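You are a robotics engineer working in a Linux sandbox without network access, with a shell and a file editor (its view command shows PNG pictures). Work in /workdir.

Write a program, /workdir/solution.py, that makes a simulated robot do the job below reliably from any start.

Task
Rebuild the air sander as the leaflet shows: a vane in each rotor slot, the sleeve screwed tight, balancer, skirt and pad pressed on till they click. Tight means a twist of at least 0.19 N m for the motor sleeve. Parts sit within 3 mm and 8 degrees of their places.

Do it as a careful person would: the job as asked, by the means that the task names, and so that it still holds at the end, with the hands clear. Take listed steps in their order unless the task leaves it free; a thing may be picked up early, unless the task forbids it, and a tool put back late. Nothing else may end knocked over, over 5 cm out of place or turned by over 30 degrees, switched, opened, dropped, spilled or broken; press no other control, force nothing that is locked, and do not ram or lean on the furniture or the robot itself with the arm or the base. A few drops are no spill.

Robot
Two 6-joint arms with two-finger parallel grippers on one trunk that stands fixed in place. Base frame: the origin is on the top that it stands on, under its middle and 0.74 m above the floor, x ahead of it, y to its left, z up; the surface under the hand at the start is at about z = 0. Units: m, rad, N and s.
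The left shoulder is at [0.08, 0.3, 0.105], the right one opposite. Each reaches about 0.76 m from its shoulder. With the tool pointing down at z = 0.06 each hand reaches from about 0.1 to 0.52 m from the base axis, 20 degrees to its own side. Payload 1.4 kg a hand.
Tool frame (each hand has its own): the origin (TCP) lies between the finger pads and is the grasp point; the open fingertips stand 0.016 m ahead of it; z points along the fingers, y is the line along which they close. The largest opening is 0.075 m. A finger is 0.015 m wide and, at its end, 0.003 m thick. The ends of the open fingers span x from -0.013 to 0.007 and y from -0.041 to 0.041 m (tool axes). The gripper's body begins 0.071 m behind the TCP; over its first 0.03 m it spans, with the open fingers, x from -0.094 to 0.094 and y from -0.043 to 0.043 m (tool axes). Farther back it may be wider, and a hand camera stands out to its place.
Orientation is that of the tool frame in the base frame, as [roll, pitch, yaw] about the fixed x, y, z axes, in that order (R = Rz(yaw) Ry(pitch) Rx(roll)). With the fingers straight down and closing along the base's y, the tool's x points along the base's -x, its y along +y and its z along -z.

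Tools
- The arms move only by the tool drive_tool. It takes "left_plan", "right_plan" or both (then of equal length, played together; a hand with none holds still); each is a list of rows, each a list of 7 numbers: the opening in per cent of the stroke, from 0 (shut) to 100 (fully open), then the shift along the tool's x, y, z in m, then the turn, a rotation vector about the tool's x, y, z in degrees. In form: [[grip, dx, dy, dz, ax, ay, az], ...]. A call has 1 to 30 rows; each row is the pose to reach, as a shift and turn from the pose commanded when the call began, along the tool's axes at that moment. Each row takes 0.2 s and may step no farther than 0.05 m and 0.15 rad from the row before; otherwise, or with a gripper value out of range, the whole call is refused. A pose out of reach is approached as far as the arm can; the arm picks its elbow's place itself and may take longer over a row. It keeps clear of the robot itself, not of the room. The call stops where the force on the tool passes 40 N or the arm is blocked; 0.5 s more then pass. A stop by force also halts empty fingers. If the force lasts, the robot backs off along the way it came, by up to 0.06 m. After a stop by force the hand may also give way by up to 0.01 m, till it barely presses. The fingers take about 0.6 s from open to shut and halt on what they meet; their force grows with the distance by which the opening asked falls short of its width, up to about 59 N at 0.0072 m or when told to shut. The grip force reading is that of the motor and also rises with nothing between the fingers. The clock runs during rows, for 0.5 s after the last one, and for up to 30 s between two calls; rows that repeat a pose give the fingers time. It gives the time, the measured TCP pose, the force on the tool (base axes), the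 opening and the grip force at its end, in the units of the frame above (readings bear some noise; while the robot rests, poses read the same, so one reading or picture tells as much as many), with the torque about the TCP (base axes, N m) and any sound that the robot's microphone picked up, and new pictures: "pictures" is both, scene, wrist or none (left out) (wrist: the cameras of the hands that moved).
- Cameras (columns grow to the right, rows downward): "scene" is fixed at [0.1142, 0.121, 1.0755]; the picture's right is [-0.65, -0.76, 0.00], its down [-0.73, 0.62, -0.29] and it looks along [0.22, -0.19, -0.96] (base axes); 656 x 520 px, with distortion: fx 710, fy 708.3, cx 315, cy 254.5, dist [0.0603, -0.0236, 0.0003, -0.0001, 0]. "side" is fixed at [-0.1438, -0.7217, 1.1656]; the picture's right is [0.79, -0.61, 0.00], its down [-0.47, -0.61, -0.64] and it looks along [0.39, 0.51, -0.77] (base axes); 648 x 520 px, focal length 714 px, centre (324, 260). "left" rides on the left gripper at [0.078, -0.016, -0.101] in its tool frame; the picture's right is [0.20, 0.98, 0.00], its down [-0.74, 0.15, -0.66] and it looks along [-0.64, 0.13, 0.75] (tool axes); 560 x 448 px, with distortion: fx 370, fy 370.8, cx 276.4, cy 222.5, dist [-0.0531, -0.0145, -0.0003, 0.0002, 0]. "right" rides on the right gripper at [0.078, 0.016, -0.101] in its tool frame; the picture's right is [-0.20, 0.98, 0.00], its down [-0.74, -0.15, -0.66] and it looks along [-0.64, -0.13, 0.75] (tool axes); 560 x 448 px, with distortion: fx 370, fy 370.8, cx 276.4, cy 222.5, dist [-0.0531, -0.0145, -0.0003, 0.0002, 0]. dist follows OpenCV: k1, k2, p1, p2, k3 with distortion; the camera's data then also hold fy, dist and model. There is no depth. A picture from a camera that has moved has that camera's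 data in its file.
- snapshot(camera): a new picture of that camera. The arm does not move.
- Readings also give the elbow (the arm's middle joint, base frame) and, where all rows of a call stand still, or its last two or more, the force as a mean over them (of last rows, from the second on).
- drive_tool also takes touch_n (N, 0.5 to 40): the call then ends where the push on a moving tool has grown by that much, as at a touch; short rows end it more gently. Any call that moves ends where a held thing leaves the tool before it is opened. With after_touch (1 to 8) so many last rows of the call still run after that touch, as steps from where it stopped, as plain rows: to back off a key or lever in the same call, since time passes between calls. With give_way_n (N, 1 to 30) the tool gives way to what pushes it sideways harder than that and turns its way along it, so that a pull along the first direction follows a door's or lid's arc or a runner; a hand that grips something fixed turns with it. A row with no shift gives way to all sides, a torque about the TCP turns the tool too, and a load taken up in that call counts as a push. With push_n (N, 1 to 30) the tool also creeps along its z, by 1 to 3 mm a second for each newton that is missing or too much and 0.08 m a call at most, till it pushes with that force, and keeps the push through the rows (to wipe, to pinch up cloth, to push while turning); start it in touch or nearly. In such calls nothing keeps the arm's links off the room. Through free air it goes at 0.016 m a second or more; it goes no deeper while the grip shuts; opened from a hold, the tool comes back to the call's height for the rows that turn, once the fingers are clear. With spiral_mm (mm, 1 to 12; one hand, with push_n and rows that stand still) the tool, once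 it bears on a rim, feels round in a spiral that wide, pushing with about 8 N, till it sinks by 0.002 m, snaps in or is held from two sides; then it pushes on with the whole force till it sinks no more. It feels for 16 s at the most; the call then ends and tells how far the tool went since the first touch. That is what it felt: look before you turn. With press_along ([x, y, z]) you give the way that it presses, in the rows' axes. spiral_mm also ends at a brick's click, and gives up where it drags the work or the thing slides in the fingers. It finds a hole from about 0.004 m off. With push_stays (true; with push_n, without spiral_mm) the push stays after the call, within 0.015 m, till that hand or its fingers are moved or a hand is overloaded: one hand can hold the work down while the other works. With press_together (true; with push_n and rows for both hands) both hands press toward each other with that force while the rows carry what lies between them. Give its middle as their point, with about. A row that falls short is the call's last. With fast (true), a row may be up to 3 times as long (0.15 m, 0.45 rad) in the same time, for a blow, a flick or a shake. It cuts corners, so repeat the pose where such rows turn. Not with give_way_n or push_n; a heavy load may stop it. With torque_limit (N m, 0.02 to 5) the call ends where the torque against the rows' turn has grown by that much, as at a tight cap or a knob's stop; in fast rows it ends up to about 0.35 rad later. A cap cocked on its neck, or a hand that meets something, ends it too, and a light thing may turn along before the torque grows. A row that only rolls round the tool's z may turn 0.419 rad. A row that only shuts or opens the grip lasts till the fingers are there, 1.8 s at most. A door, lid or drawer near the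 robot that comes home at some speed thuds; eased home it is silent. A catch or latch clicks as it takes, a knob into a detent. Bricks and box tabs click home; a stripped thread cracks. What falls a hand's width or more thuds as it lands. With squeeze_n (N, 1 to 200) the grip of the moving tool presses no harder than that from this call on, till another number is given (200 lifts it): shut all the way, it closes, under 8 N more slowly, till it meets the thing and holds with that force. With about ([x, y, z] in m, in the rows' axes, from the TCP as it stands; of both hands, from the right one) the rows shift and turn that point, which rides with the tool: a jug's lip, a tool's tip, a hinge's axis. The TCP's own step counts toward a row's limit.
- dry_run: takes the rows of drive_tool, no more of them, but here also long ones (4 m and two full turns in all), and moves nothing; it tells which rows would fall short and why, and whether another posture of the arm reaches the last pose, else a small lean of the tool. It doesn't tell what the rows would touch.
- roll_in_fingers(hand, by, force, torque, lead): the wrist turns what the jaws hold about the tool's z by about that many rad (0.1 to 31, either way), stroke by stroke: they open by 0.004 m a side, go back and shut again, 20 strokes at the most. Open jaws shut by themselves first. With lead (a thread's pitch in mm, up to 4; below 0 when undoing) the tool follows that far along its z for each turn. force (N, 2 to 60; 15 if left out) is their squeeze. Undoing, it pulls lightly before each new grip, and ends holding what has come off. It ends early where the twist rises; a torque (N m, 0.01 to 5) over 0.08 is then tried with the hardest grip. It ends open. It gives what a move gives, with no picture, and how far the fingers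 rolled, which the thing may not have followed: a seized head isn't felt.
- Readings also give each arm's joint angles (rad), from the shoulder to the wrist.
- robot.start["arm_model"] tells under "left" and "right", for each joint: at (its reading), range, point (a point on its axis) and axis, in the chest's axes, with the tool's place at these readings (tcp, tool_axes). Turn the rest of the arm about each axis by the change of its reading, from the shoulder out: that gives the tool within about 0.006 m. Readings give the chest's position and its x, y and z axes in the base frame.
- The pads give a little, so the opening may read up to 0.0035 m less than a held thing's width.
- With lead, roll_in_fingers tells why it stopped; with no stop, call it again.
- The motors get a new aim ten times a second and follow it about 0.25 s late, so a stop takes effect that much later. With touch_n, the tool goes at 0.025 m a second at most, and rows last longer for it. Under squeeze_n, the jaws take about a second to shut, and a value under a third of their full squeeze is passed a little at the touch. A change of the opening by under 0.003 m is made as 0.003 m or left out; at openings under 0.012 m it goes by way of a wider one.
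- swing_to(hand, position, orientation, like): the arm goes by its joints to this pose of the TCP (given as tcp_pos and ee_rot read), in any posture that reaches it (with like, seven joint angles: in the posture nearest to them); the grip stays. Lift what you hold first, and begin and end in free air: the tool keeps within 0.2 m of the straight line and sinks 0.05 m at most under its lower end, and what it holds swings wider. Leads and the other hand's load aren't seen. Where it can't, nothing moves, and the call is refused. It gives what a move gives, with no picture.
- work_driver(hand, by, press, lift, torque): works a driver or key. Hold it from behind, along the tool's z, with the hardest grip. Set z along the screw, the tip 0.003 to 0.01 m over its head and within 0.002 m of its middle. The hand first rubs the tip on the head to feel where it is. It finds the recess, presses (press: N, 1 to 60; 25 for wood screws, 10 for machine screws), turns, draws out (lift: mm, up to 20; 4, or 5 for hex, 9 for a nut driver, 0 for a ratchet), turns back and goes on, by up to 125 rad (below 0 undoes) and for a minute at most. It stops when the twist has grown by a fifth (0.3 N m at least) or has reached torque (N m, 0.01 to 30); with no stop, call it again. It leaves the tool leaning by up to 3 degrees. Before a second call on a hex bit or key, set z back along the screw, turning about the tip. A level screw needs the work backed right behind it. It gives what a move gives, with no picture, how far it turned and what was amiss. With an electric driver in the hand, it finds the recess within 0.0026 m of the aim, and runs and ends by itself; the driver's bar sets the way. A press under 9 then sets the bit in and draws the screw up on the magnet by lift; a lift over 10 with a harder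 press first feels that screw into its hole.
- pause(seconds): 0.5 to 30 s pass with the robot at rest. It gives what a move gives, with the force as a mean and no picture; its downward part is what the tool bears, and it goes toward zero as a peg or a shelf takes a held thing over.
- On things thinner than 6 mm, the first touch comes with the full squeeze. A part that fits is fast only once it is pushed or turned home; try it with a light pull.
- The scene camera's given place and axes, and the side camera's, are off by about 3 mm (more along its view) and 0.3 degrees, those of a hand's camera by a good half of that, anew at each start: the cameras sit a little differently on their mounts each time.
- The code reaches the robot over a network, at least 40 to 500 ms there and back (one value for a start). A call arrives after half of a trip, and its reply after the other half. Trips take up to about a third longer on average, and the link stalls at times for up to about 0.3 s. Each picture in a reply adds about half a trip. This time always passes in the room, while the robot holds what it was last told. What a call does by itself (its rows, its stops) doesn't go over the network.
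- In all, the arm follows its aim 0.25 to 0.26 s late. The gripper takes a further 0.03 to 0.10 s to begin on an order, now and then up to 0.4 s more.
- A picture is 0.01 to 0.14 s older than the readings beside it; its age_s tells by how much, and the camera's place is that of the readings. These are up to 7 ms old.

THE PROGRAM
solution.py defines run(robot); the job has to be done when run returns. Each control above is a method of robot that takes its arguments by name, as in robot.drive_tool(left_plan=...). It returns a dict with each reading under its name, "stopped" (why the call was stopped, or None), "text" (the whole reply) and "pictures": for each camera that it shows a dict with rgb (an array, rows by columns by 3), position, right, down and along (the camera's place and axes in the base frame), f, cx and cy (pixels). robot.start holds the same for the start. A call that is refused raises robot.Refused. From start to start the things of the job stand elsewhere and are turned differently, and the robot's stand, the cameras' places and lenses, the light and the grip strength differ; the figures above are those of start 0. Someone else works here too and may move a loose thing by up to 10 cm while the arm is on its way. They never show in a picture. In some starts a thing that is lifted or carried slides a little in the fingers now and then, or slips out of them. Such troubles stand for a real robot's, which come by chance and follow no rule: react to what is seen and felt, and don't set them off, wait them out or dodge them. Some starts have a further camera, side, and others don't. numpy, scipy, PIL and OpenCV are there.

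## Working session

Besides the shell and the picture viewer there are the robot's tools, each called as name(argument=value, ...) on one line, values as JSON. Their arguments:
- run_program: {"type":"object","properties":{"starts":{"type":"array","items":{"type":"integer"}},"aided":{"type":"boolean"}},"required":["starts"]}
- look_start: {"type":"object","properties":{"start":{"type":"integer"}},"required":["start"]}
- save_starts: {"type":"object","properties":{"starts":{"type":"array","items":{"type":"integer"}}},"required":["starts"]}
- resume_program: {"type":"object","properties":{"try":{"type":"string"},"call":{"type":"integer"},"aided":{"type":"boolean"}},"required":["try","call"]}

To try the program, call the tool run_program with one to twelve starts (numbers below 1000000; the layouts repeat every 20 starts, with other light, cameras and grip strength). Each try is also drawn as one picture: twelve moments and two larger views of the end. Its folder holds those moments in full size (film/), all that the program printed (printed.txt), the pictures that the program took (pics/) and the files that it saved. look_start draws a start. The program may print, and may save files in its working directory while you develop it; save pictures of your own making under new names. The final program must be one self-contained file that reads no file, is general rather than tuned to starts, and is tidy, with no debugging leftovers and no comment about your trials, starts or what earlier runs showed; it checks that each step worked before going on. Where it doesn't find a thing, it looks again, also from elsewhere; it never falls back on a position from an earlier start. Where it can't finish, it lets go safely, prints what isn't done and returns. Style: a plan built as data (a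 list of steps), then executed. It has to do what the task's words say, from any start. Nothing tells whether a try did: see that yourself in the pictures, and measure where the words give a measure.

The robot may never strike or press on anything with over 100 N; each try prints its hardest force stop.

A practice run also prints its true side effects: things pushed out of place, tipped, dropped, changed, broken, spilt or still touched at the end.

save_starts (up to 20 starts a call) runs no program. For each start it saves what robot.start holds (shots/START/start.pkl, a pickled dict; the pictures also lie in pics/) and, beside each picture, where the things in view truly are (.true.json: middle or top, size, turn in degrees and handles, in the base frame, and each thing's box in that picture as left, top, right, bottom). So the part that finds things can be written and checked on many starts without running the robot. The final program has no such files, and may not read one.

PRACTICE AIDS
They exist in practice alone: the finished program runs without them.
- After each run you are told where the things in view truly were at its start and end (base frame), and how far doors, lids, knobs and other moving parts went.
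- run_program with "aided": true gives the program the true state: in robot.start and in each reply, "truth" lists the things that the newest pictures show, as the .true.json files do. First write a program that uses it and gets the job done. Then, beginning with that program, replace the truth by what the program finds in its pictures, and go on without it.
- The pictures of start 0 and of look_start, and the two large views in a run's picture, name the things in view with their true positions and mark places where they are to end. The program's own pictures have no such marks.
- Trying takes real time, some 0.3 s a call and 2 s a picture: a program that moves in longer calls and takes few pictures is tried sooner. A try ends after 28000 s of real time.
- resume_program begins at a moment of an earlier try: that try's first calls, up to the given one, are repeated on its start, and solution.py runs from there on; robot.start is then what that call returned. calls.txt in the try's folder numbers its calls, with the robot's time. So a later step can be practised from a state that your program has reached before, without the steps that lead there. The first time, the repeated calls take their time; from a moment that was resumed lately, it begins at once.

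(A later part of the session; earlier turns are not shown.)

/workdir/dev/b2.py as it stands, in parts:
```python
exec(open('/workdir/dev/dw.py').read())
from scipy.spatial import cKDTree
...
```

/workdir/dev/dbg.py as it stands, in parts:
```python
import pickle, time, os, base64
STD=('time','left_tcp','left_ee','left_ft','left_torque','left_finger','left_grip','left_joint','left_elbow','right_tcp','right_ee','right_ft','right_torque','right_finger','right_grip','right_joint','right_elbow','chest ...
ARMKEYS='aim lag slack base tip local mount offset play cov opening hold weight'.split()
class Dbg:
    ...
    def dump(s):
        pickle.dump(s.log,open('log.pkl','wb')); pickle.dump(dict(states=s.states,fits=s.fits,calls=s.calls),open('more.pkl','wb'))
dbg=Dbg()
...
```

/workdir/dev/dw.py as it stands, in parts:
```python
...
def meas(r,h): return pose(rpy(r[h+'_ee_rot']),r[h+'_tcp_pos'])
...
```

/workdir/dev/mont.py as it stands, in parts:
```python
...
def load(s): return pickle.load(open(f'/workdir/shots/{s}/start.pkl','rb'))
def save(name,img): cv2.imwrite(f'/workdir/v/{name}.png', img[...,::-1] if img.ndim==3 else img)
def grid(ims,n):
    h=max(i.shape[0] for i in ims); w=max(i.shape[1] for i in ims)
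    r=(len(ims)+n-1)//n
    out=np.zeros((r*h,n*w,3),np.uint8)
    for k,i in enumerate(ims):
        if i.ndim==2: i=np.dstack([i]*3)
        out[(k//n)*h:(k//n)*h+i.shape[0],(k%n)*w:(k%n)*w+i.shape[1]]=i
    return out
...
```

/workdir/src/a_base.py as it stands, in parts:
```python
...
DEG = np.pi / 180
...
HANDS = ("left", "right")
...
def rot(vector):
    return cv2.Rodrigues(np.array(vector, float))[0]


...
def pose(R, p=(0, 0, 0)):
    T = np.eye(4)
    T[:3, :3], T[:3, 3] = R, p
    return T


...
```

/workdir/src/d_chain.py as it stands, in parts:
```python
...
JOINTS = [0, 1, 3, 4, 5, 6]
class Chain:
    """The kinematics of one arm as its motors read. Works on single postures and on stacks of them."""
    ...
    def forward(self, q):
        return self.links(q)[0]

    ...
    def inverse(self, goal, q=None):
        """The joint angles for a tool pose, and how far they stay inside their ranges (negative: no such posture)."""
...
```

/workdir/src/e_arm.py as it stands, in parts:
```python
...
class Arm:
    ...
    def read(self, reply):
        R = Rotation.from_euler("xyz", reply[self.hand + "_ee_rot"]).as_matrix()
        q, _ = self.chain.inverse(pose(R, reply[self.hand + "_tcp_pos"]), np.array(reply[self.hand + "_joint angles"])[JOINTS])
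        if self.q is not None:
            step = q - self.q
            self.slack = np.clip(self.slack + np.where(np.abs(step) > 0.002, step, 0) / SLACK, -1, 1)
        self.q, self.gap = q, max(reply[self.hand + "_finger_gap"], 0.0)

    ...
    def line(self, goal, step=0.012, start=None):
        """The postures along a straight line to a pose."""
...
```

```bash
cd /workdir; cat runs/009_start0/log.txt | cut -c1-190 | sed -n 1,75p; grep -h -E 'align|sunk|mark|shut|hold|lag|!' runs/009_start0/log.txt runs/009_start1/log.txt | cut -c1-220
```

```text
[3 6s]   ! drive_tool None ['left_mean force: [-5.51, 5.32, -5.11]', 'right_mean force: [-0.22, 0.19, 3.23]', "left joints allow a turn about the tool's z of: [2.094, -2.094]"]
[4 6s]   look left q=0.66 n=387 d= [ 0.31 -0.14  0.17 -0.27 -0.46  0.45]
[5 8s]   ! drive_tool None ['left_mean force: [-5.45, 9.12, -5.75]', 'right_mean force: [-0.07, 0.44, 2.77]', "left joints allow a turn about the tool's z of: [2.793, -1.396]"]
[6 8s]   look left q=0.65 n=439 d= [-0.09 -0.24  0.11 -1.01 -0.05 -0.66]
[7 12s]   ! drive_tool None ['left_mean force: [5.55, -5.83, 3.2]', 'right_mean force: [-0.22, 0.01, 2.6]', "left joints allow a turn about the tool's z of: [1.222, -2.967]"]
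[8 12s]   look left q=0.62 n=296 d= [ -0.37   0.16   0.14  -0.99 -14.67   1.41]
[9 16s]   ! drive_tool None ['left_mean force: [5.3, -0.88, 3.71]', 'right_mean force: [-0.49, 0.07, 2.4]', "left joints allow a turn about the tool's z of: [2.269, -2.094]"]
[10 19s]   ! drive_tool None ['left_mean force: [4.96, -1.3, 3.93]', 'right_mean force: [-5.61, -4.73, -4.7]', "right joints allow a turn about the tool's z of: [2.094, -2.094]"]
[11 19s]   look right q=0.75 n=427 d= [0.02 0.18 0.02 0.35 0.22 0.01]
[12 22s]   ! drive_tool None ['left_mean force: [4.59, -1.11, 3.5]', 'right_mean force: [-5.2, -7.11, -4.87]', "right joints allow a turn about the tool's z of: [1.396, -2.793]"]
[13 22s]   look right q=0.70 n=434 d= [-0.05  0.17  0.28  0.45 -0.01  0.89]
[14 25s]   ! drive_tool None ['left_mean force: [4.71, -1.19, 3.58]', 'right_mean force: [5.87, 4.36, 3.16]', "right joints allow a turn about the tool's z of: [2.967, -1.222]"]
[15 25s]   look right q=0.73 n=471 d= [-2.95 -0.84  0.28 -4.57 -8.33 -1.27]
[16 30s]   ! drive_tool None ['left_mean force: [4.01, -1.16, 3.07]', 'right_mean force: [4.79, 0.54, 3.87]', "right joints allow a turn about the tool's z of: [2.094, -2.269]"]
[17 30s] === mark 17 rear plate real 42
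[17 30s] plan right lean 22.0 (array([ 0.68, -0.28,  2.42,  0.59,  1.71,  0.36]), array(0.64)) (array([0.77, 0.31, 1.55, 0.84, 1.57, 0.  ]), array(0.69))
[18 31s]   ! drive_tool None ["right joints allow a turn about the tool's z of: [2.094, -2.269]"]
[19 33s]   ! drive_tool None ['left_mean force: [3.83, -0.61, 3.1]', 'right_mean force: [4.07, 1.96, 2.3]', "right joints allow a turn about the tool's z of: [1.745, -2.618]"]
[20 33s]   look right q=0.63 n=214 d= [-2.46 -0.2   2.78 -4.7  -4.62 -0.65]
[20 33s]     fit rear plate q=0.62 n=164 at [-103.35 -143.64   12.25] up [ 0.52 -0.95] yaw -102.0 d [ 0.72  0.22 -0.25 16.58  9.14  0.06]
[21 36s]   ! drive_tool None ['left_mean force: [3.82, -1.03, 2.64]', 'right_mean force: [-1.36, 1.6, 3.42]', "right joints allow a turn about the tool's z of: [1.745, -2.618]"]
[22 36s]   look right q=0.65 n=148 d= [-2.4  -0.23  2.31  0.54 -3.31  0.81]
[22 36s]     fit rear plate q=0.58 n=142 at [-102.16 -143.45   11.87] up [ 0.48 -1.14] yaw -102.0 d [ 1.19  0.16 -0.37  3.33 -0.73 -0.04]
[23 37s]   ! drive_tool None ['left_mean force: [3.72, -0.77, 2.89]', 'right_mean force: [-2.61, -0.99, 0.94]', "right joints allow a turn about the tool's z of: [1.745, -2.618]"]
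[24 38s]   ! drive_tool None ['left_mean force: [4.03, -0.22, 2.54]', 'right_mean force: [1.85, 1.5, -1.13]', "right joints allow a turn about the tool's z of: [1.745, -2.618]"]
[25 39s]   ! drive_tool None ['left_mean force: [3.9, -0.54, 2.7]', 'right_mean force: [-2.45, -0.99, -0.14]', "right joints allow a turn about the tool's z of: [1.745, -2.618]"]
[26 41s]   ! drive_tool None ['left_mean force: [3.49, -0.52, 2.85]', 'right_mean force: [0.55, 0.28, -1.82]', "right joints allow a turn about the tool's z of: [1.745, -2.618]"]
[27 42s]   ! drive_tool None ["right joints allow a turn about the tool's z of: [1.745, -2.618]"]
[27 42s] shut rear plate 39.2 58.7
[28 43s]   ! drive_tool None ['left_mean force: [3.64, -0.29, 2.37]', 'right_mean force: [-0.61, 1.67, -5.19]', "right joints allow a turn about the tool's z of: [1.745, -2.618]"]
[29 43s]   look right q=0.63 n=158 d= [ 0.8  -0.98 -0.15 -1.65 -0.47 -2.23]
[29 43s]     fit rear plate q=0.58 n=128 at [-107.02 -146.15   29.58] up [2.63 0.58] yaw -101.7 d [  0.07  -0.53   0.23 -25.19  20.35   1.19]
[29 43s] hold [ -0.21   0.67   0.23  -3.8  -14.93  14.76] gap 39.2
[29 43s] lag [ -5.53 -16.1  -22.83   9.05  -8.65 -10.29] [[  5.97  11.93  14.15  15.03  12.23  13.08]
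 [ -8.1  -16.09 -17.61 -16.99 -14.32 -13.08]] [-1.1, 2.0, -5.0]
[30 46s]   ! drive_tool None ['left_mean force: [3.51, -3.21, 3.95]', 'right_mean force: [-0.41, 1.5, -4.99]', "left joints allow a turn about the tool's z of: [2.094, -2.094]"]
[31 50s]   ! drive_tool None ['left_mean force: [3.32, -2.42, 2.91]', 'right_mean force: [-4.84, -5.15, -5.05]', "right joints allow a turn about the tool's z of: [2.094, -0.873]"]
[31 50s] === mark 31 rear plate above real 71
[32 50s]   look right q=0.73 n=387 d= [-1.17  1.86  0.26  3.72  1.82  3.63]
[33 50s]   look left q=0.64 n=298 d= [ 2.24 -0.96  3.8  -0.01 -4.93  5.47]
[33 50s]     fit rear plate q=0.58 n=202 at [-0.92 -5.04 84.91] up [0.49 0.92] yaw -75.4 d [-0.02 -0.03  0.08 -3.31 -4.15  0.09]
[33 50s] align [ 0.84  4.96  5.28 16.14 -8.55  6.81]
[34 51s]   ! drive_tool None ['left_mean force: [3.55, -2.45, 3.05]', 'right_mean force: [-4.1, -3.5, -4.33]', "right joints allow a turn about the tool's z of: [2.094, -2.094]"]
[35 51s]   look right q=0.69 n=354 d= [-0.23  0.68  0.45  2.11  0.42 -0.36]
[36 51s]   look left q=0.65 n=309 d= [ 0.35 -0.17  0.6   0.85 -1.23  1.25]
[36 51s]     fit rear plate q=0.59 n=205 at [-0.04 -0.16 89.76] up [0.08 0.05] yaw -73.1 d [ 0.04  0.06 -0.03 -2.04 -2.45  0.  ]
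[36 51s] align [  0.04   0.16   0.34   0.93  -1.42 -33.54]
[37 53s]   ! drive_tool None ['left_mean force: [3.41, -2.29, 3.11]', 'right_mean force: [4.0, 2.22, 1.68]', "right joints allow a turn about the tool's z of: [2.094, -0.698]"]
[38 53s]   look right q=0.70 n=391 d= [-0.4   1.11  0.92  2.11 -1.5  -1.44]
[39 53s]   look left q=0.66 n=308 d= [ 0.24  0.12  0.32  0.41 -0.44  1.14]
[39 53s]     fit rear plate q=0.60 n=202 at [-1.88 -1.33 82.28] up [0.57 0.31] yaw -75.0 d [-0.11 -0.08  0.05 -2.95 -0.6   0.06]
[39 53s] align [  1.88   1.33   0.34   5.45 -10.01  -0.01]
[40 55s]   ! drive_tool None ['left_mean force: [3.06, -2.61, 2.75]', 'right_mean force: [-1.94, -1.21, -1.5]', "right joints allow a turn about the tool's z of: [2.094, -0.873]"]
[41 56s]   ! drive_tool None ['left_mean force: [2.99, -2.2, 2.52]', 'right_mean force: [-1.37, -1.16, -1.42]', "right joints allow a turn about the tool's z of: [2.094, -0.873]"]
[42 58s]   ! drive_tool None ['left_mean force: [2.87, -2.34, 2.66]', 'right_mean force: [-1.21, -1.4, -1.17]', "right joints allow a turn about the tool's z of: [2.094, -0.873]"]
[43 59s]   ! drive_tool None ['left_mean force: [2.56, -2.4, 2.5]', 'right_mean force: [1.38, 1.73, 0.56]', "right joints allow a turn about the tool's z of: [2.094, -0.873]"]
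[44 60s]   ! drive_tool None ['left_mean force: [2.52, -2.39, 2.63]', 'right_mean force: [1.98, 1.98, -0.04]', "right joints allow a turn about the tool's z of: [2.094, -0.873]"]
[45 60s]   look right q=0.69 n=382 d= [-0.32  0.27  0.35  0.24  0.15 -1.15]
[46 60s]   look left q=0.62 n=310 d= [ 0.4   0.35  0.1   0.06 -0.51  1.34]
[46 60s]     fit rear plate q=0.62 n=202 at [-0.08  0.76 82.57] up [ 0.19 -0.13] yaw -75.4 d [ 0.01  0.03 -0.02 -1.08 -1.67 -0.01]
[46 60s] align [ 0.09 -0.75  0.03 -2.22 -3.32  6.56]
[47 62s]   ! drive_tool None ['left_mean force: [2.61, -2.08, 2.31]', 'right_mean force: [1.58, 1.29, 0.1]', "right joints allow a turn about the tool's z of: [2.094, -0.873]"]
[48 63s]   ! drive_tool None ['left_mean force: [2.69, -2.41, 2.37]', 'right_mean force: [0.87, 1.01, 0.26]', "right joints allow a turn about the tool's z of: [2.094, -0.873]"]
[49 64s]   ! drive_tool None ['left_mean force: [2.41, -2.39, 2.55]', 'right_mean force: [1.43, 1.5, 0.52]', "right joints allow a turn about the tool's z of: [2.094, -0.873]"]
[50 65s]   ! drive_tool None ['left_mean force: [2.69, -2.1, 2.59]', 'right_mean force: [1.51, 1.4, 0.84]', "right joints allow a turn about the tool's z of: [2.094, -0.873]"]
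[51 66s]   ! drive_tool None ['left_mean force: [2.43, -2.37, 1.97]', 'right_mean force: [1.81, 2.15, -0.59]', "right joints allow a turn about the tool's z of: [2.094, -1.047]"]
[52 66s]   look right q=0.72 n=379 d= [-0.6   0.87  0.63  1.56 -0.55  0.72]
[53 66s]   look left q=0.64 n=310 d= [ 0.46  0.44  0.1  -0.09 -0.24  1.82]
[53 66s]     fit rear plate q=0.63 n=205 at [-0.15 -1.01 82.05] up [-0.02  0.35] yaw -74.1 d [-0.06 -0.06  0.07  0.98  0.13 -0.01]
[53 66s] align [  0.17   1.     0.56   6.18   0.32 -16.3 ]
[54 68s]   ! drive_tool None ['left_mean force: [2.03, -1.98, 1.93]', 'right_mean force: [0.57, 0.69, -0.37]', "right joints allow a turn about the tool's z of: [2.094, -0.873]"]
[55 69s]   ! drive_tool None ['left_mean force: [2.55, -1.96, 2.24]', 'right_mean force: [2.34, 2.11, 0.02]', "right joints allow a turn about the tool's z of: [2.094, -1.047]"]
[56 70s]   ! drive_tool None ['left_mean force: [2.77, -2.15, 1.65]', 'right_mean force: [0.16, 0.7, -0.87]', "right joints allow a turn about the tool's z of: [2.094, -0.873]"]
[57 72s]   ! drive_tool None ['left_mean force: [2.34, -2.22, 1.91]', 'right_mean force: [2.48, 2.41, 0.28]', "right joints allow a turn about the tool's z of: [2.094, -1.047]"]
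[58 73s]   ! drive_tool None ['left_mean force: [2.07, -1.99, 1.6]', 'right_mean force: [1.41, 1.37, -0.14]', "right joints allow a turn about the tool's z of: [2.094, -0.873]"]
[3 6s]   ! drive_tool None ['left_mean force: [-5.51, 5.32, -5.11]', 'right_mean force: [-0.22, 0.19, 3.23]', "left joints allow a turn about the tool's z of: [2.094, -2.094]"]
[5 8s]   ! drive_tool None ['left_mean force: [-5.45, 9.12, -5.75]', 'right_mean force: [-0.07, 0.44, 2.77]', "left joints allow a turn about the tool's z of: [2.793, -1.396]"]
[7 12s]   ! drive_tool None ['left_mean force: [5.55, -5.83, 3.2]', 'right_mean force: [-0.22, 0.01, 2.6]', "left joints allow a turn about the tool's z of: [1.222, -2.967]"]
[9 16s]   ! drive_tool None ['left_mean force: [5.3, -0.88, 3.71]', 'right_mean force: [-0.49, 0.07, 2.4]', "left joints allow a turn about the tool's z of: [2.269, -2.094]"]
[10 19s]   ! drive_tool None ['left_mean force: [4.96, -1.3, 3.93]', 'right_mean force: [-5.61, -4.73, -4.7]', "right joints allow a turn about the tool's z of: [2.094, -2.094]"]
[12 22s]   ! drive_tool None ['left_mean force: [4.59, -1.11, 3.5]', 'right_mean force: [-5.2, -7.11, -4.87]', "right joints allow a turn about the tool's z of: [1.396, -2.793]"]
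[14 25s]   ! drive_tool None ['left_mean force: [4.71, -1.19, 3.58]', 'right_mean force: [5.87, 4.36, 3.16]', "right joints allow a turn about the tool's z of: [2.967, -1.222]"]
[16 30s]   ! drive_tool None ['left_mean force: [4.01, -1.16, 3.07]', 'right_mean force: [4.79, 0.54, 3.87]', "right joints allow a turn about the tool's z of: [2.094, -2.269]"]
[17 30s] === mark 17 rear plate real 42
[18 31s]   ! drive_tool None ["right joints allow a turn about the tool's z of: [2.094, -2.269]"]
[19 33s]   ! drive_tool None ['left_mean force: [3.83, -0.61, 3.1]', 'right_mean force: [4.07, 1.96, 2.3]', "right joints allow a turn about the tool's z of: [1.745, -2.618]"]
[21 36s]   ! drive_tool None ['left_mean force: [3.82, -1.03, 2.64]', 'right_mean force: [-1.36, 1.6, 3.42]', "right joints allow a turn about the tool's z of: [1.745, -2.618]"]
[23 37s]   ! drive_tool None ['left_mean force: [3.72, -0.77, 2.89]', 'right_mean force: [-2.61, -0.99, 0.94]', "right joints allow a turn about the tool's z of: [1.745, -2.618]"]
[24 38s]   ! drive_tool None ['left_mean force: [4.03, -0.22, 2.54]', 'right_mean force: [1.85, 1.5, -1.13]', "right joints allow a turn about the tool's z of: [1.745, -2.618]"]
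[25 39s]   ! drive_tool None ['left_mean force: [3.9, -0.54, 2.7]', 'right_mean force: [-2.45, -0.99, -0.14]', "right joints allow a turn about the tool's z of: [1.745, -2.618]"]
[26 41s]   ! drive_tool None ['left_mean force: [3.49, -0.52, 2.85]', 'right_mean force: [0.55, 0.28, -1.82]', "right joints allow a turn about the tool's z of: [1.745, -2.618]"]
[27 42s]   ! drive_tool None ["right joints allow a turn about the tool's z of: [1.745, -2.618]"]
[27 42s] shut rear plate 39.2 58.7
[28 43s]   ! drive_tool None ['left_mean force: [3.64, -0.29, 2.37]', 'right_mean force: [-0.61, 1.67, -5.19]', "right joints allow a turn about the tool's z of: [1.745, -2.618]"]
[29 43s] hold [ -0.21   0.67   0.23  -3.8  -14.93  14.76] gap 39.2
[29 43s] lag [ -5.53 -16.1  -22.83   9.05  -8.65 -10.29] [[  5.97  11.93  14.15  15.03  12.23  13.08]
[30 46s]   ! drive_tool None ['left_mean force: [3.51, -3.21, 3.95]', 'right_mean force: [-0.41, 1.5, -4.99]', "left joints allow a turn about the tool's z of: [2.094, -2.094]"]
[31 50s]   ! drive_tool None ['left_mean force: [3.32, -2.42, 2.91]', 'right_mean force: [-4.84, -5.15, -5.05]', "right joints allow a turn about the tool's z of: [2.094, -0.873]"]
[31 50s] === mark 31 rear plate above real 71
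[33 50s] align [ 0.84  4.96  5.28 16.14 -8.55  6.81]
[34 51s]   ! drive_tool None ['left_mean force: [3.55, -2.45, 3.05]', 'right_mean force: [-4.1, -3.5, -4.33]', "right joints allow a turn about the tool's z of: [2.094, -2.094]"]
[36 51s] align [  0.04   0.16   0.34   0.93  -1.42 -33.54]
[37 53s]   ! drive_tool None ['left_mean force: [3.41, -2.29, 3.11]', 'right_mean force: [4.0, 2.22, 1.68]', "right joints allow a turn about the tool's z of: [2.094, -0.698]"]
[39 53s] align [  1.88   1.33   0.34   5.45 -10.01  -0.01]
[40 55s]   ! drive_tool None ['left_mean force: [3.06, -2.61, 2.75]', 'right_mean force: [-1.94, -1.21, -1.5]', "right joints allow a turn about the tool's z of: [2.094, -0.873]"]
[41 56s]   ! drive_tool None ['left_mean force: [2.99, -2.2, 2.52]', 'right_mean force: [-1.37, -1.16, -1.42]', "right joints allow a turn about the tool's z of: [2.094, -0.873]"]
[42 58s]   ! drive_tool None ['left_mean force: [2.87, -2.34, 2.66]', 'right_mean force: [-1.21, -1.4, -1.17]', "right joints allow a turn about the tool's z of: [2.094, -0.873]"]
[43 59s]   ! drive_tool None ['left_mean force: [2.56, -2.4, 2.5]', 'right_mean force: [1.38, 1.73, 0.56]', "right joints allow a turn about the tool's z of: [2.094, -0.873]"]
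[44 60s]   ! drive_tool None ['left_mean force: [2.52, -2.39, 2.63]', 'right_mean force: [1.98, 1.98, -0.04]', "right joints allow a turn about the tool's z of: [2.094, -0.873]"]
[46 60s] align [ 0.09 -0.75  0.03 -2.22 -3.32  6.56]
[47 62s]   ! drive_tool None ['left_mean force: [2.61, -2.08, 2.31]', 'right_mean force: [1.58, 1.29, 0.1]', "right joints allow a turn about the tool's z of: [2.094, -0.873]"]
[48 63s]   ! drive_tool None ['left_mean force: [2.69, -2.41, 2.37]', 'right_mean force: [0.87, 1.01, 0.26]', "right joints allow a turn about the tool's z of: [2.094, -0.873]"]
[49 64s]   ! drive_tool None ['left_mean force: [2.41, -2.39, 2.55]', 'right_mean force: [1.43, 1.5, 0.52]', "right joints allow a turn about the tool's z of: [2.094, -0.873]"]
< truncated lines 114-344 >
...ark 114 rotor above real 243
[116 134s] align [  3.1   -0.91   1.37  -7.01 -14.6   -1.05]
[117 136s]   ! drive_tool None ['left_mean force: [-2.4, 2.34, -3.29]', 'right_mean force: [-2.77, -2.39, -4.29]', "left joints allow a turn about the tool's z of: [1.92, -2.269]"]
[118 137s]   ! drive_tool None ['left_mean force: [-0.01, 0.79, -1.1]', 'right_mean force: [-2.99, -2.33, -3.59]', "left joints allow a turn about the tool's z of: [1.92, -2.269]"]
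[119 138s]   ! drive_tool None ['left_mean force: [-4.23, 3.64, -5.25]', 'right_mean force: [-2.48, -2.56, -4.3]', "left joints allow a turn about the tool's z of: [1.92, -2.269]"]
[121 138s] align [ 0.62  0.3   0.23 -5.06 -4.05 10.7 ]
[122 140s]   ! drive_tool None ['left_mean force: [6.21, -5.13, 3.05]', 'right_mean force: [-2.73, -2.2, -3.99]', "left joints allow a turn about the tool's z of: [1.92, -2.094]"]
[124 140s] align [ 1.17 -0.47  2.71 -5.11 -6.97 -0.17]
[125 142s]   ! drive_tool None ['left_mean force: [3.65, -3.45, 0.09]', 'right_mean force: [-2.59, -2.19, -3.9]', "left joints allow a turn about the tool's z of: [1.92, -2.269]"]
[126 143s]   ! drive_tool None ['left_mean force: [4.53, -3.9, 0.48]', 'right_mean force: [-2.36, -2.51, -3.89]', "left joints allow a turn about the tool's z of: [1.92, -2.269]"]
[127 145s]   ! drive_tool None ['left_mean force: [5.59, -4.44, 1.29]', 'right_mean force: [-2.46, -2.35, -3.67]', "left joints allow a turn about the tool's z of: [1.92, -2.269]"]
[128 146s]   ! drive_tool None ['left_mean force: [5.58, -4.69, 1.4]', 'right_mean force: [-2.32, -2.46, -3.46]', "left joints allow a turn about the tool's z of: [1.92, -2.269]"]
[129 147s]   ! drive_tool None ['left_mean force: [5.51, -4.51, 1.08]', 'right_mean force: [-2.24, -2.2, -3.15]', "left joints allow a turn about the tool's z of: [1.92, -2.269]"]
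[131 147s] align [-0.19 -0.2   2.16 -2.6   4.25 13.33]
[132 149s]   ! drive_tool None ['left_mean force: [4.4, -3.95, 0.26]', 'right_mean force: [-2.2, -2.08, -3.16]', "left joints allow a turn about the tool's z of: [1.92, -2.269]"]
[133 150s]   ! drive_tool None ['left_mean force: [6.13, -4.63, 1.58]', 'right_mean force: [-1.97, -1.98, -3.27]', "left joints allow a turn about the tool's z of: [1.92, -2.269]"]
[134 151s]   ! drive_tool None ['left_mean force: [1.94, -1.78, -1.29]', 'right_mean force: [-2.15, -2.04, -2.83]', "left joints allow a turn about the tool's z of: [1.92, -2.269]"]
[135 153s]   ! drive_tool None ['left_mean force: [4.34, -3.67, 0.52]', 'right_mean force: [-2.56, -2.13, -3.16]', "left joints allow a turn about the tool's z of: [1.92, -2.269]"]
[136 154s]   ! drive_tool None ['left_mean force: [3.09, -1.95, -0.56]', 'right_mean force: [-1.87, -1.77, -2.76]', "left joints allow a turn about the tool's z of: [1.92, -2.269]"]
[138 154s] align [ 0.03 -0.15  2.24 -8.07 -1.64  9.01]
[139 156s]   ! drive_tool None ['left_mean force: [1.8, -1.35, -1.93]', 'right_mean force: [-1.78, -1.98, -2.97]', "left joints allow a turn about the tool's z of: [1.92, -2.269]"]
[140 157s]   ! drive_tool None ['left_mean force: [1.91, -1.51, -1.9]', 'right_mean force: [-1.9, -2.19, -3.0]', "left joints allow a turn about the tool's z of: [1.92, -2.269]"]
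[141 158s]   ! drive_tool None ['left_mean force: [2.41, -2.17, -1.42]', 'right_mean force: [-1.96, -1.75, -2.75]', "left joints allow a turn about the tool's z of: [1.92, -2.269]"]
[142 159s]   ! drive_tool None ['left_mean force: [5.61, -3.94, 0.92]', 'right_mean force: [-2.12, -1.72, -2.79]', "left joints allow a turn about the tool's z of: [1.92, -2.269]"]
[143 160s]   ! drive_tool None ['left_mean force: [4.57, -3.87, -0.12]', 'right_mean force: [-1.82, -2.01, -2.81]', "left joints allow a turn about the tool's z of: [1.92, -2.269]"]
[145 160s] align [-0.23 -0.4   1.66 -9.95  2.4  16.07]
[146 162s]   ! drive_tool None ['left_mean force: [3.32, -2.87, -0.53]', 'right_mean force: [-1.59, -1.72, -2.96]', "left joints allow a turn about the tool's z of: [1.92, -2.269]"]
[147 164s]   ! drive_tool None ['left_mean force: [3.31, -2.58, -0.82]', 'right_mean force: [-1.55, -1.99, -2.21]', "left joints allow a turn about the tool's z of: [1.92, -2.094]"]
[148 165s]   ! drive_tool None ['left_mean force: [3.0, -2.56, -0.79]', 'right_mean force: [-1.51, -1.39, -2.24]', "left joints allow a turn about the tool's z of: [1.92, -2.094]"]
[149 166s]   ! drive_tool None ['left_mean force: [2.85, -2.85, -1.11]', 'right_mean force: [-1.23, -1.93, -2.84]', "left joints allow a turn about the tool's z of: [1.92, -2.094]"]
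[150 167s]   ! drive_tool None ['left_mean force: [3.7, -2.66, -0.07]', 'right_mean force: [-1.55, -1.76, -2.33]', "left joints allow a turn about the tool's z of: [1.92, -2.094]"]
[152 167s] align [ 0.74  0.39  1.23 -2.88 -3.76 -5.46]
[153 169s]   ! drive_tool None ['left_mean force: [5.07, -4.23, 1.01]', 'right_mean force: [-1.8, -1.74, -2.15]', "left joints allow a turn about the tool's z of: [1.92, -2.269]"]
[154 170s]   ! drive_tool None ['left_mean force: [3.67, -3.3, 0.11]', 'right_mean force: [-1.72, -1.82, -2.07]', "left joints allow a turn about the tool's z of: [1.92, -2.269]"]
[155 171s]   ! drive_tool None ['left_mean force: [3.71, -3.42, -0.17]', 'right_mean force: [-1.56, -1.61, -2.18]', "left joints allow a turn about the tool's z of: [1.92, -2.269]"]
[156 173s]   ! drive_tool None ['left_mean force: [3.5, -3.26, -0.1]', 'right_mean force: [-1.54, -1.53, -2.12]', "left joints allow a turn about the tool's z of: [1.92, -2.269]"]
[157 174s]   ! drive_tool None ['left_mean force: [2.81, -2.17, -0.88]', 'right_mean force: [-1.58, -1.18, -2.15]', "left joints allow a turn about the tool's z of: [1.92, -2.269]"]
[159 174s] align [ 0.34 -0.24  0.78 -4.82  0.76  2.95]
[160 176s]   ! drive_tool None ['left_mean force: [1.42, -1.41, -1.66]', 'right_mean force: [-1.46, -1.77, -2.22]', "left joints allow a turn about the tool's z of: [1.92, -2.269]"]
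[162 176s] align [ -0.45  -0.52   0.81 -14.19   4.91  65.31]
[163 178s]   ! drive_tool None ['left_mean force: [1.75, -1.22, -1.31]', 'right_mean force: [-1.23, -1.15, -1.82]', "left joints allow a turn about the tool's z of: [1.92, -2.269]"]
[164 179s]   ! drive_tool None ['left_mean force: [1.96, -1.92, -0.69]', 'right_mean force: [-1.31, -1.37, -2.3]', "left joints allow a turn about the tool's z of: [1.92, -2.269]"]
[165 180s]   ! drive_tool None ['left_mean force: [3.18, -2.58, -0.31]', 'right_mean force: [-1.51, -1.43, -1.52]', "left joints allow a turn about the tool's z of: [1.92, -2.269]"]
[166 182s]   ! drive_tool None ['left_mean force: [2.14, -1.89, -1.03]', 'right_mean force: [-1.22, -1.54, -1.99]', "left joints allow a turn about the tool's z of: [1.92, -2.269]"]
[167 184s]   ! drive_tool None ['left_mean force: [-3.05, 2.01, 0.19]', 'right_mean force: [-1.32, -1.51, -1.54]', "left joints allow a turn about the tool's z of: [1.92, -2.269]"]
[167 184s] sunk [  0.08  -0.03   0.53  28.11  21.38 -36.56] [-1.44 19.61 -1.98 -4.26  0.69  1.54]
[170 185s]   ! drive_tool None ["left joints allow a turn about the tool's z of: [1.92, -2.269]"]
[171 187s]   ! drive_tool None ['left_mean force: [-0.53, -0.58, -4.19]', 'right_mean force: [-1.36, -1.46, -1.2]', "left joints allow a turn about the tool's z of: [1.92, -2.269]"]
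[173 187s] === mark 173 cylinder real 362
[174 189s]   ! drive_tool None ["left joints allow a turn about the tool's z of: [1.92, -2.269]"]
[175 193s]   ! drive_tool None ['left_mean force: [0.93, 0.93, 2.71]', 'right_mean force: [-1.15, -1.25, -1.52]', "left joints allow a turn about the tool's z of: [2.094, -2.094]"]
[177 195s]   ! drive_tool None ['left_mean force: [0.3, 0.98, 3.24]', 'right_mean force: [-1.44, -1.54, -1.53]', "left joints allow a turn about the tool's z of: [2.094, -2.269]"]
[179 197s]   ! drive_tool None ['left_mean force: [0.01, 0.25, -0.19]', 'right_mean force: [-1.08, -1.06, -1.7]', "left joints allow a turn about the tool's z of: [2.094, -2.269]"]
[180 198s]   ! drive_tool None ['left_mean force: [0.47, 0.14, -0.29]', 'right_mean force: [-1.07, -1.0, -1.14]', "left joints allow a turn about the tool's z of: [2.094, -2.094]"]
[181 199s]   ! drive_tool None ['left_mean force: [1.09, 0.45, 0.01]', 'right_mean force: [-0.7, -1.24, -1.08]', "left joints allow a turn about the tool's z of: [2.094, -2.094]"]
[182 200s]   ! drive_tool None ['left_mean force: [0.79, 0.55, -0.78]', 'right_mean force: [-0.88, -1.28, -1.16]', "left joints allow a turn about the tool's z of: [2.094, -2.094]"]
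[183 202s]   ! drive_tool None ['left_mean force: [0.6, 0.23, -0.6]', 'right_mean force: [-0.59, -1.45, -1.11]', "left joints allow a turn about the tool's z of: [2.094, -2.094]"]
[184 203s]   ! drive_tool None ["left joints allow a turn about the tool's z of: [2.094, -2.094]"]
[184 203s] shut cylinder 38.7 52.8
[185 205s]   ! drive_tool None ['left_mean force: [-0.41, 0.09, -4.54]', 'right_mean force: [-0.77, -1.36, -1.32]', "left joints allow a turn about the tool's z of: [2.094, -2.094]"]
[186 205s] hold [ -0.12  -0.58   0.29  -0.7  -35.28  -1.03] gap 38.7
[186 205s] lag [ -1.95 -16.2  -25.3   16.12  -1.04  -1.43] [[  3.53  15.82  10.63  15.96  10.44   9.68]
[187 206s]   ! drive_tool None ['left_mean force: [-0.01, 0.25, -4.28]', 'right_mean force: [-4.66, -1.61, -4.8]', "right joints allow a turn about the tool's z of: [2.094, -2.094]"]
[188 211s]   ! drive_tool None ['left_mean force: [-0.26, -0.15, 1.31]', 'right_mean force: [-4.02, -0.64, -3.7]', "left joints allow a turn about the tool's z of: [1.92, -2.269]"]
[188 211s] === mark 188 cylinder above real 403
[190 211s] align [ 1.42  1.04  5.78 20.88 23.82  8.18]
[191 213s]   ! drive_tool None ['left_mean force: [-6.92, 6.0, -6.07]', 'right_mean force: [-3.96, -0.04, -3.14]', "left joints allow a turn about the tool's z of: [2.094, -2.094]"]
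[192 215s]   ! drive_tool None ['left_mean force: [-3.6, 2.62, -3.77]', 'right_mean force: [-3.94, -0.34, -2.99]', "left joints allow a turn about the tool's z of: [2.094, -2.094]"]
[193 216s]   ! drive_tool None ['left_mean force: [-3.87, 2.43, -4.8]', 'right_mean force: [-3.59, -0.3, -2.68]', "left joints allow a turn about the tool's z of: [1.92, -2.094]"]
[194 217s]   ! drive_tool None ['left_mean force: [-3.38, 1.99, -4.16]', 'right_mean force: [-3.39, -0.5, -3.27]', "left joints allow a turn about the tool's z of: [1.92, -2.094]"]
[195 218s]   ! drive_tool None ['left_mean force: [-2.8, 2.08, -4.32]', 'right_mean force: [-3.46, -0.65, -2.96]', "left joints allow a turn about the tool's z of: [1.92, -2.269]"]
[197 218s] align [  0.46  -1.15   1.42  -4.82  19.3  -17.62]
[198 220s]   ! drive_tool None ['left_mean force: [-3.46, 3.14, -4.92]', 'right_mean force: [-3.45, -0.24, -2.96]', "left joints allow a turn about the tool's z of: [2.094, -2.094]"]
[199 221s]   ! drive_tool None ['left_mean force: [0.83, -0.29, 0.04]', 'right_mean force: [-3.47, -0.02, -2.71]', "left joints allow a turn about the tool's z of: [2.094, -2.094]"]
[200 222s]   ! drive_tool None ['left_mean force: [0.5, 0.37, -1.49]', 'right_mean force: [-3.18, -0.5, -2.89]', "left joints allow a turn about the tool's z of: [2.094, -2.094]"]
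[202 222s] align [  0.14   0.04   0.54   6.47  18.07 -84.01]
[203 226s]   ! drive_tool None ['left_mean force: [3.77, -4.34, 7.58]', 'right_mean force: [-2.99, -0.37, -2.64]', "left joints allow a turn about the tool's z of: [1.92, -2.269]"]
[205 226s] align [  2.38   0.14   1.46 -13.93  -9.18   1.99]
[206 228s]   ! drive_tool None ['left_mean force: [3.25, -3.07, -0.13]', 'right_mean force: [-2.98, -0.04, -2.12]', "left joints allow a turn about the tool's z of: [1.92, -2.269]"]
[207 229s]   ! drive_tool None ['left_mean force: [-1.33, 1.14, -1.84]', 'right_mean force: [-2.97, -0.1, -2.35]', "left joints allow a turn about the tool's z of: [2.094, -2.094]"]
[208 230s]   ! drive_tool None ['left_mean force: [0.59, -0.9, -0.76]', 'right_mean force: [-2.95, -0.67, -2.26]', "left joints allow a turn about the tool's z of: [2.094, -2.094]"]
[209 232s]   ! drive_tool None ['left_mean force: [-0.79, 0.39, -0.97]', 'right_mean force: [-2.48, -0.47, -2.68]', "left joints allow a turn about the tool's z of: [2.094, -2.094]"]
[210 233s]   ! drive_tool None ['left_mean force: [0.18, 0.56, -0.47]', 'right_mean force: [-2.82, -0.58, -2.76]', "left joints allow a turn about the tool's z of: [2.094, -2.094]"]
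[212 233s] align [  -2.04   -0.76    1.32  -14.46   -9.79 -149.7 ]
[213 234s]   ! drive_tool None ['left_mean force: [3.87, -3.13, -0.4]', 'right_mean force: [-2.22, -0.54, -2.09]', "left joints allow a turn about the tool's z of: [2.269, -1.92]"]
[214 236s]   ! drive_tool None ['left_mean force: [4.85, -3.4, 0.31]', 'right_mean force: [-2.8, -0.19, -2.14]', "left joints allow a turn about the tool's z of: [2.269, -1.92]"]
[215 237s]   ! drive_tool None ['left_mean force: [3.86, -3.23, -0.3]', 'right_mean force: [-2.35, -0.4, -2.44]', "left joints allow a turn about the tool's z of: [2.094, -1.92]"]
[216 238s]   ! drive_tool None ['left_mean force: [1.43, -0.65, -1.5]', 'right_mean force: [-2.13, -0.43, -1.7]', "left joints allow a turn about the tool's z of: [2.269, -1.92]"]
[217 239s]   ! drive_tool None ['left_mean force: [3.69, -2.96, -0.75]', 'right_mean force: [-2.12, -0.33, -1.84]', "left joints allow a turn about the tool's z of: [2.094, -1.92]"]
[219 239s] align [   0.42   -0.07    1.21   -3.19  -22.03 -190.96]
[220 241s]   ! drive_tool None ['left_mean force: [3.78, -3.42, -0.34]', 'right_mean force: [-2.28, -0.32, -1.76]', "left joints allow a turn about the tool's z of: [2.094, -1.92]"]
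[221 242s]   ! drive_tool None ['left_mean force: [2.92, -2.7, -0.87]', 'right_mean force: [-2.48, -0.32, -2.18]', "left joints allow a turn about the tool's z of: [2.094, -2.094]"]
[222 244s]   ! drive_tool None ['left_mean force: [3.9, -3.75, -0.32]', 'right_mean force: [-2.54, -0.43, -1.88]', "left joints allow a turn about the tool's z of: [2.094, -2.094]"]
[223 245s]   ! drive_tool None ['left_mean force: [4.26, -3.42, -0.15]', 'right_mean force: [-2.12, -0.07, -1.88]', "left joints allow a turn about the tool's z of: [2.094, -2.094]"]
[224 246s]   ! drive_tool None ['left_mean force: [4.29, -3.48, -0.15]', 'right_mean force: [-2.56, -0.59, -1.61]', "left joints allow a turn about the tool's z of: [2.094, -2.094]"]
[226 246s] align [ -0.28  -0.23   0.63 -12.04  -9.81 -97.76]
[227 248s]   ! drive_tool None ['left_mean force: [-2.57, 2.12, 0.51]', 'right_mean force: [-1.72, -0.28, -1.34]', "left joints allow a turn about the tool's z of: [2.094, -2.094]"]
[227 248s] sunk [ 0.52  0.59  0.79 19.12 14.77 98.61] [-1.06 22.05 -7.28  1.67 -3.62 -1.19]
[230 250s]   ! drive_tool None ["left joints allow a turn about the tool's z of: [2.094, -2.094]"]
[231 252s]   ! drive_tool None ['left_mean force: [-0.54, 0.03, -4.06]', 'right_mean force: [-1.78, -0.54, -1.8]', "left joints allow a turn about the tool's z of: [2.094, -2.094]"]
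[233 252s] === mark 233 end real 516
```

```bash
cd /workdir; python3 - <<'E'
p='dev/dbg.py'; s=open(p).read()
s=s.replace("'chest')","'chest','left_mean','right_mean','left joints allow','right joints allow')")
open(p,'w').write(s)
E
cat > dev/t.py <<'E'
exec(open('/workdir/dev/dw.py').read())
rows={}
for s in (0,1,3):
    M=pickle.load(open(f'/workdir/runs/009_start{s}/more.pkl','rb')); st=M['states'][min(M['states'])]
    ch={h:Chain(st['start'],h) for h in HANDS}; aim={h:st['arms'][i]['aim'] for i,h in enumerate(HANDS)}
    def Q(r,h): return ch[h].inverse(meas(r,h),np.array(r[h+'_joint angles'])[JOINTS])[0]
    q={h:Q(st['start'],h) for h in HANDS}; load_=None
    for n,name,k,r in M['calls']:
        if n<=st['n']: continue
        h='left' if 'left_plan' in k else 'right'; row=np.array(k[h+'_plan'][-1])
        aim[h]=ch[h].inverse(ch[h].forward(aim[h])@pose(rot(row[4:]*DEG),row[1:4]),aim[h])[0]
        q1=Q(r,h); tag=[v['tag'] for m,v in sorted(M['states'].items()) if m<n][-1]
        rows.setdefault((s,h),[]).append((n,len(k[h+'_plan']),aim[h]-q[h],q1-q[h],tag))
        q={x:Q(r,x) for x in HANDS}
pickle.dump(rows,open('steps.pkl','wb'))
ims=[]
for key in [(0,'right'),(1,'left'),(3,'left')]:
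  for j in range(6):
    im=np.full((230,230,3),255,np.uint8)
    for g in range(-40,41,10): cv2.line(im,(115+int(g*2.8),0),(115+int(g*2.8),230),(220,220,220)); cv2.line(im,(0,115+int(g*5.6)),(230,115+int(g*5.6)),(220,220,220))
    cv2.line(im,(115,0),(115,230),(0,0,0)); cv2.line(im,(0,115),(230,115),(0,0,0))
    for n,m,a,d,tag in rows[key]:
        if m<=3: cv2.circle(im,(int(115+a[j]*2800),int(115-d[j]*5600)),2,{'rear plate above':(220,0,0),'rotor above':(0,160,0),'cylinder above':(0,0,220)}.get(tag,(90,90,90)),-1)
    cv2.putText(im,f'{key} j{j+1}',(3,12),0,.4,(0,0,0)); cv2.rectangle(im,(0,0),(229,229),(0,0,0)); ims.append(im)
save('a',grid(ims,6))
E
cd dev; python3 t.py; grep -h -E 'sunk|shut|hold' ../runs/009_start*/log.txt | cut -c1-150
```

```text
[27 42s] shut rear plate 39.2 58.7
[29 43s] hold [ -0.21   0.67   0.23  -3.8  -14.93  14.76] gap 39.2
[75 89s] sunk [ -0.53  -0.69  -0.32 -13.49  17.3    1.05] [-1.49 16.33 -3.72 -1.84 -0.23 -0.47]
[98 112s] shut rotor 9.0 59.3
[100 113s] hold [  0.76   0.88   0.56  -8.51 -14.88   2.56] gap 9.0
[122 136s] sunk [  0.11  -0.08  -0.03 -26.35  22.35  11.38] [ 0.23 21.61 -8.68  3.79  2.15 -1.01]
[135 149s] shut cylinder 38.9 59.0
[137 150s] hold [ 2.22 -0.49 -1.33 -1.77 13.52  2.46] gap 38.9
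[202 217s] sunk [-0.63 -0.24  2.28 -4.28 25.43 65.16] [-2.3  24.54 -5.18 -0.33  1.56  1.89]
[25 40s] shut rear plate 38.1 53.3
[27 42s] hold [  0.26  -0.36   0.04  -7.79 -14.63   1.98] gap 38.1
[96 114s] sunk [-0.14  0.03  0.14 19.97 22.6  -4.99] [-2.1  18.65 -3.2  -3.46 -2.14 -0.01]
[110 127s] shut rotor 9.0 53.0
[112 128s] hold [ 0.09 -0.58 -0.22 -0.83  7.14 -5.48] gap 9.0
[167 184s] sunk [  0.08  -0.03   0.53  28.11  21.38 -36.56] [-1.44 19.61 -1.98 -4.26  0.69  1.54]
[184 203s] shut cylinder 38.7 52.8
[186 205s] hold [ -0.12  -0.58   0.29  -0.7  -35.28  -1.03] gap 38.7
[227 248s] sunk [ 0.52  0.59  0.79 19.12 14.77 98.61] [-1.06 22.05 -7.28  1.67 -3.62 -1.19]
[26 40s] shut rear plate 37.9 58.1
[28 42s] hold [ 0.33 -0.25 -0.81 -4.92 15.3   5.65] gap 37.9
[125 135s] sunk [ -0.99  -0.04   0.61  26.79  24.51 -43.79] [-1.42 19.41 -5.14 -2.13  0.02 -1.99]
[147 160s] shut rotor 9.0 59.2
[149 161s] hold [-0.52  0.93  0.37 -9.89  7.97  0.9 ] gap 9.0
[208 219s] sunk [-0.47  0.22  1.12 -8.8  37.3  57.74] [-0.6  23.96 -3.29 -2.01  1.64 -1.14]
```

View /workdir/v/a.png

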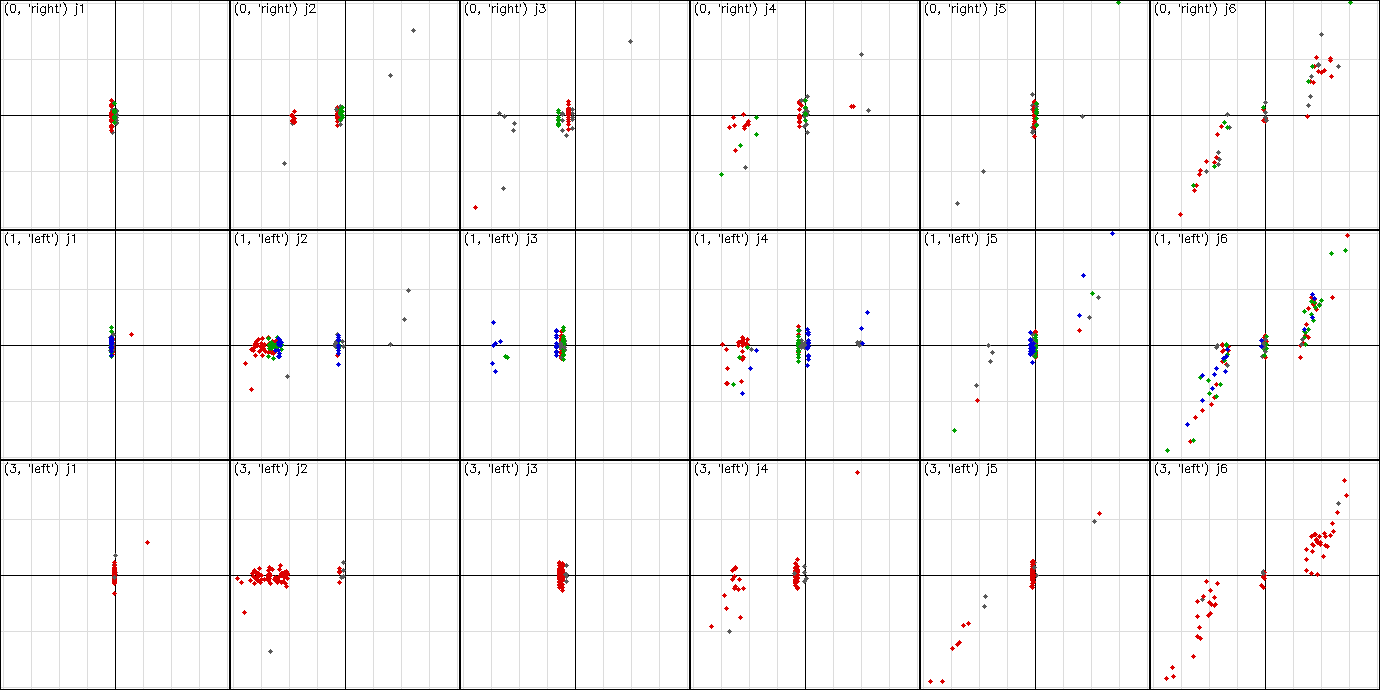

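```bash
cd /workdir; cat > dev/t.py <<'E'
exec(open('/workdir/dev/dw.py').read())
s=3
M=pickle.load(open(f'/workdir/runs/009_start{s}/more.pkl','rb')); st=M['states'][min(M['states'])]
h='left'; ch=Chain(st['start'],h); D=[]
for n,name,k,r in M['calls']:
    raw=np.array(r[h+'_joint angles'])[JOINTS]; q=ch.inverse(meas(r,h),raw)[0]; D.append((n,raw,q))
for n,raw,q in D:
    if 45<n<62: print(n,raw*1e3,(q-raw)*1e3)
print(M['calls'][50][3]['text'])
for a,b in ((30,125),(150,208)):
    X=np.array([q-raw for n,raw,q in D if a<n<b]); print(X.mean(0)*1e3,X.std(0)*1e3)
X=np.array([q-raw for n,raw,q in D]); print(X.min(0)*1e3,X.max(0)*1e3)
E
cd dev; python3 t.py
```

```text
47 [ 911.  291. 1538.  909. 1560. -110.] [ 0.707  0.11   1.14  -0.115  0.485 -0.387]
48 [ 913.  291. 1539.  908. 1552. -134.] [-0.924  0.369 -0.993  1.988 -0.56   0.028]
49 [ 913.  291. 1539.  908. 1552. -133.] [-1.085 -0.577 -0.094 -0.076  0.103 -1.004]
50 [ 911.  291. 1539.  906. 1553. -129.] [-0.291 -0.857  1.028 -0.738 -0.858  0.429]
51 [ 913.  290. 1539.  906. 1539. -171.] [-0.973  0.562 -0.623  0.809  0.043  0.465]
54 [ 911.  290. 1539.  906. 1539. -180.] [ 0.051  0.669 -0.615  0.348 -0.749 -1.52 ]
55 [ 913.  290. 1538.  906. 1539. -176.] [-1.146  0.956 -0.462  1.09  -0.425 -0.197]
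56 [ 911.  290. 1538.  906. 1538. -176.] [ 0.11   0.816 -0.679  1.47   0.281 -0.882]
57 [ 911.  290. 1538.  906. 1539. -171.] [ 0.603 -0.495  0.988 -0.702 -0.464  0.222]
58 [ 913.  290. 1538.  908. 1539. -176.] [-1.156 -0.583  0.777 -2.578 -0.778 -0.056]
61 [ 911.  290. 1538.  906. 1539. -185.] [ 0.738 -1.435  0.64   0.978 -0.67  -0.393]
time: 88.5
left_tcp_pos: [0.3092, -0.0172, 0.1166]
left_ee_rot: [3.095, 0.408, 2.033]
left_ft_force: [2.9, -4.2, -1.4]
left_mean force: [2.91, -3.84, -1.26]
left_torque: [0.01, 0.01, 0.07]
left_finger_gap: 0.0379
left_grip_force: 59.1
left_joint angles: [0.911, 0.286, 0.0, 1.539, 0.906, 1.539, -0.182]
left_elbow: [0.1179, 0.225, 0.358]
right_tcp_pos: [0.1984, -0.0855, 0.1633]
right_ee_rot: [-3.138, 0.799, -2.562]
right_ft_force: [-0.2, 1.0, 1.9]
right_mean force: [1.08, 1.08, 1.95]
right_torque: [-0.11, 0.06, 0.1]
right_finger_gap: 0.075
right_grip_force: 0.0
right_joint angles: [1.203, -0.552, 0.0, 2.213, 0.787, 2.005, 0.464]
right_elbow: [0.0169, -0.41, 0.3302]
left joints allow a turn about the tool's z of: [1.92, -2.269]
chest position: [0.0, -0.0001, 0.1049]
chest axes: [[1.0, 0.0, 0.0], [0.0, 1.0, 0.0], [0.0, 0.0, 1.0]]
[-0.41  -0.277 -0.012  0.144 -0.225 -0.384] [0.685 0.904 0.963 0.989 0.748 0.899]
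[-1.041 -0.38  -0.371  0.722 -1.191 -0.616] [1.155 0.845 1.065 1.163 1.343 0.927]
[-3.96  -2.17  -2.577 -2.578 -4.457 -3.246] [1.566 2.228 2.328 3.26  2.214 2.157]
```

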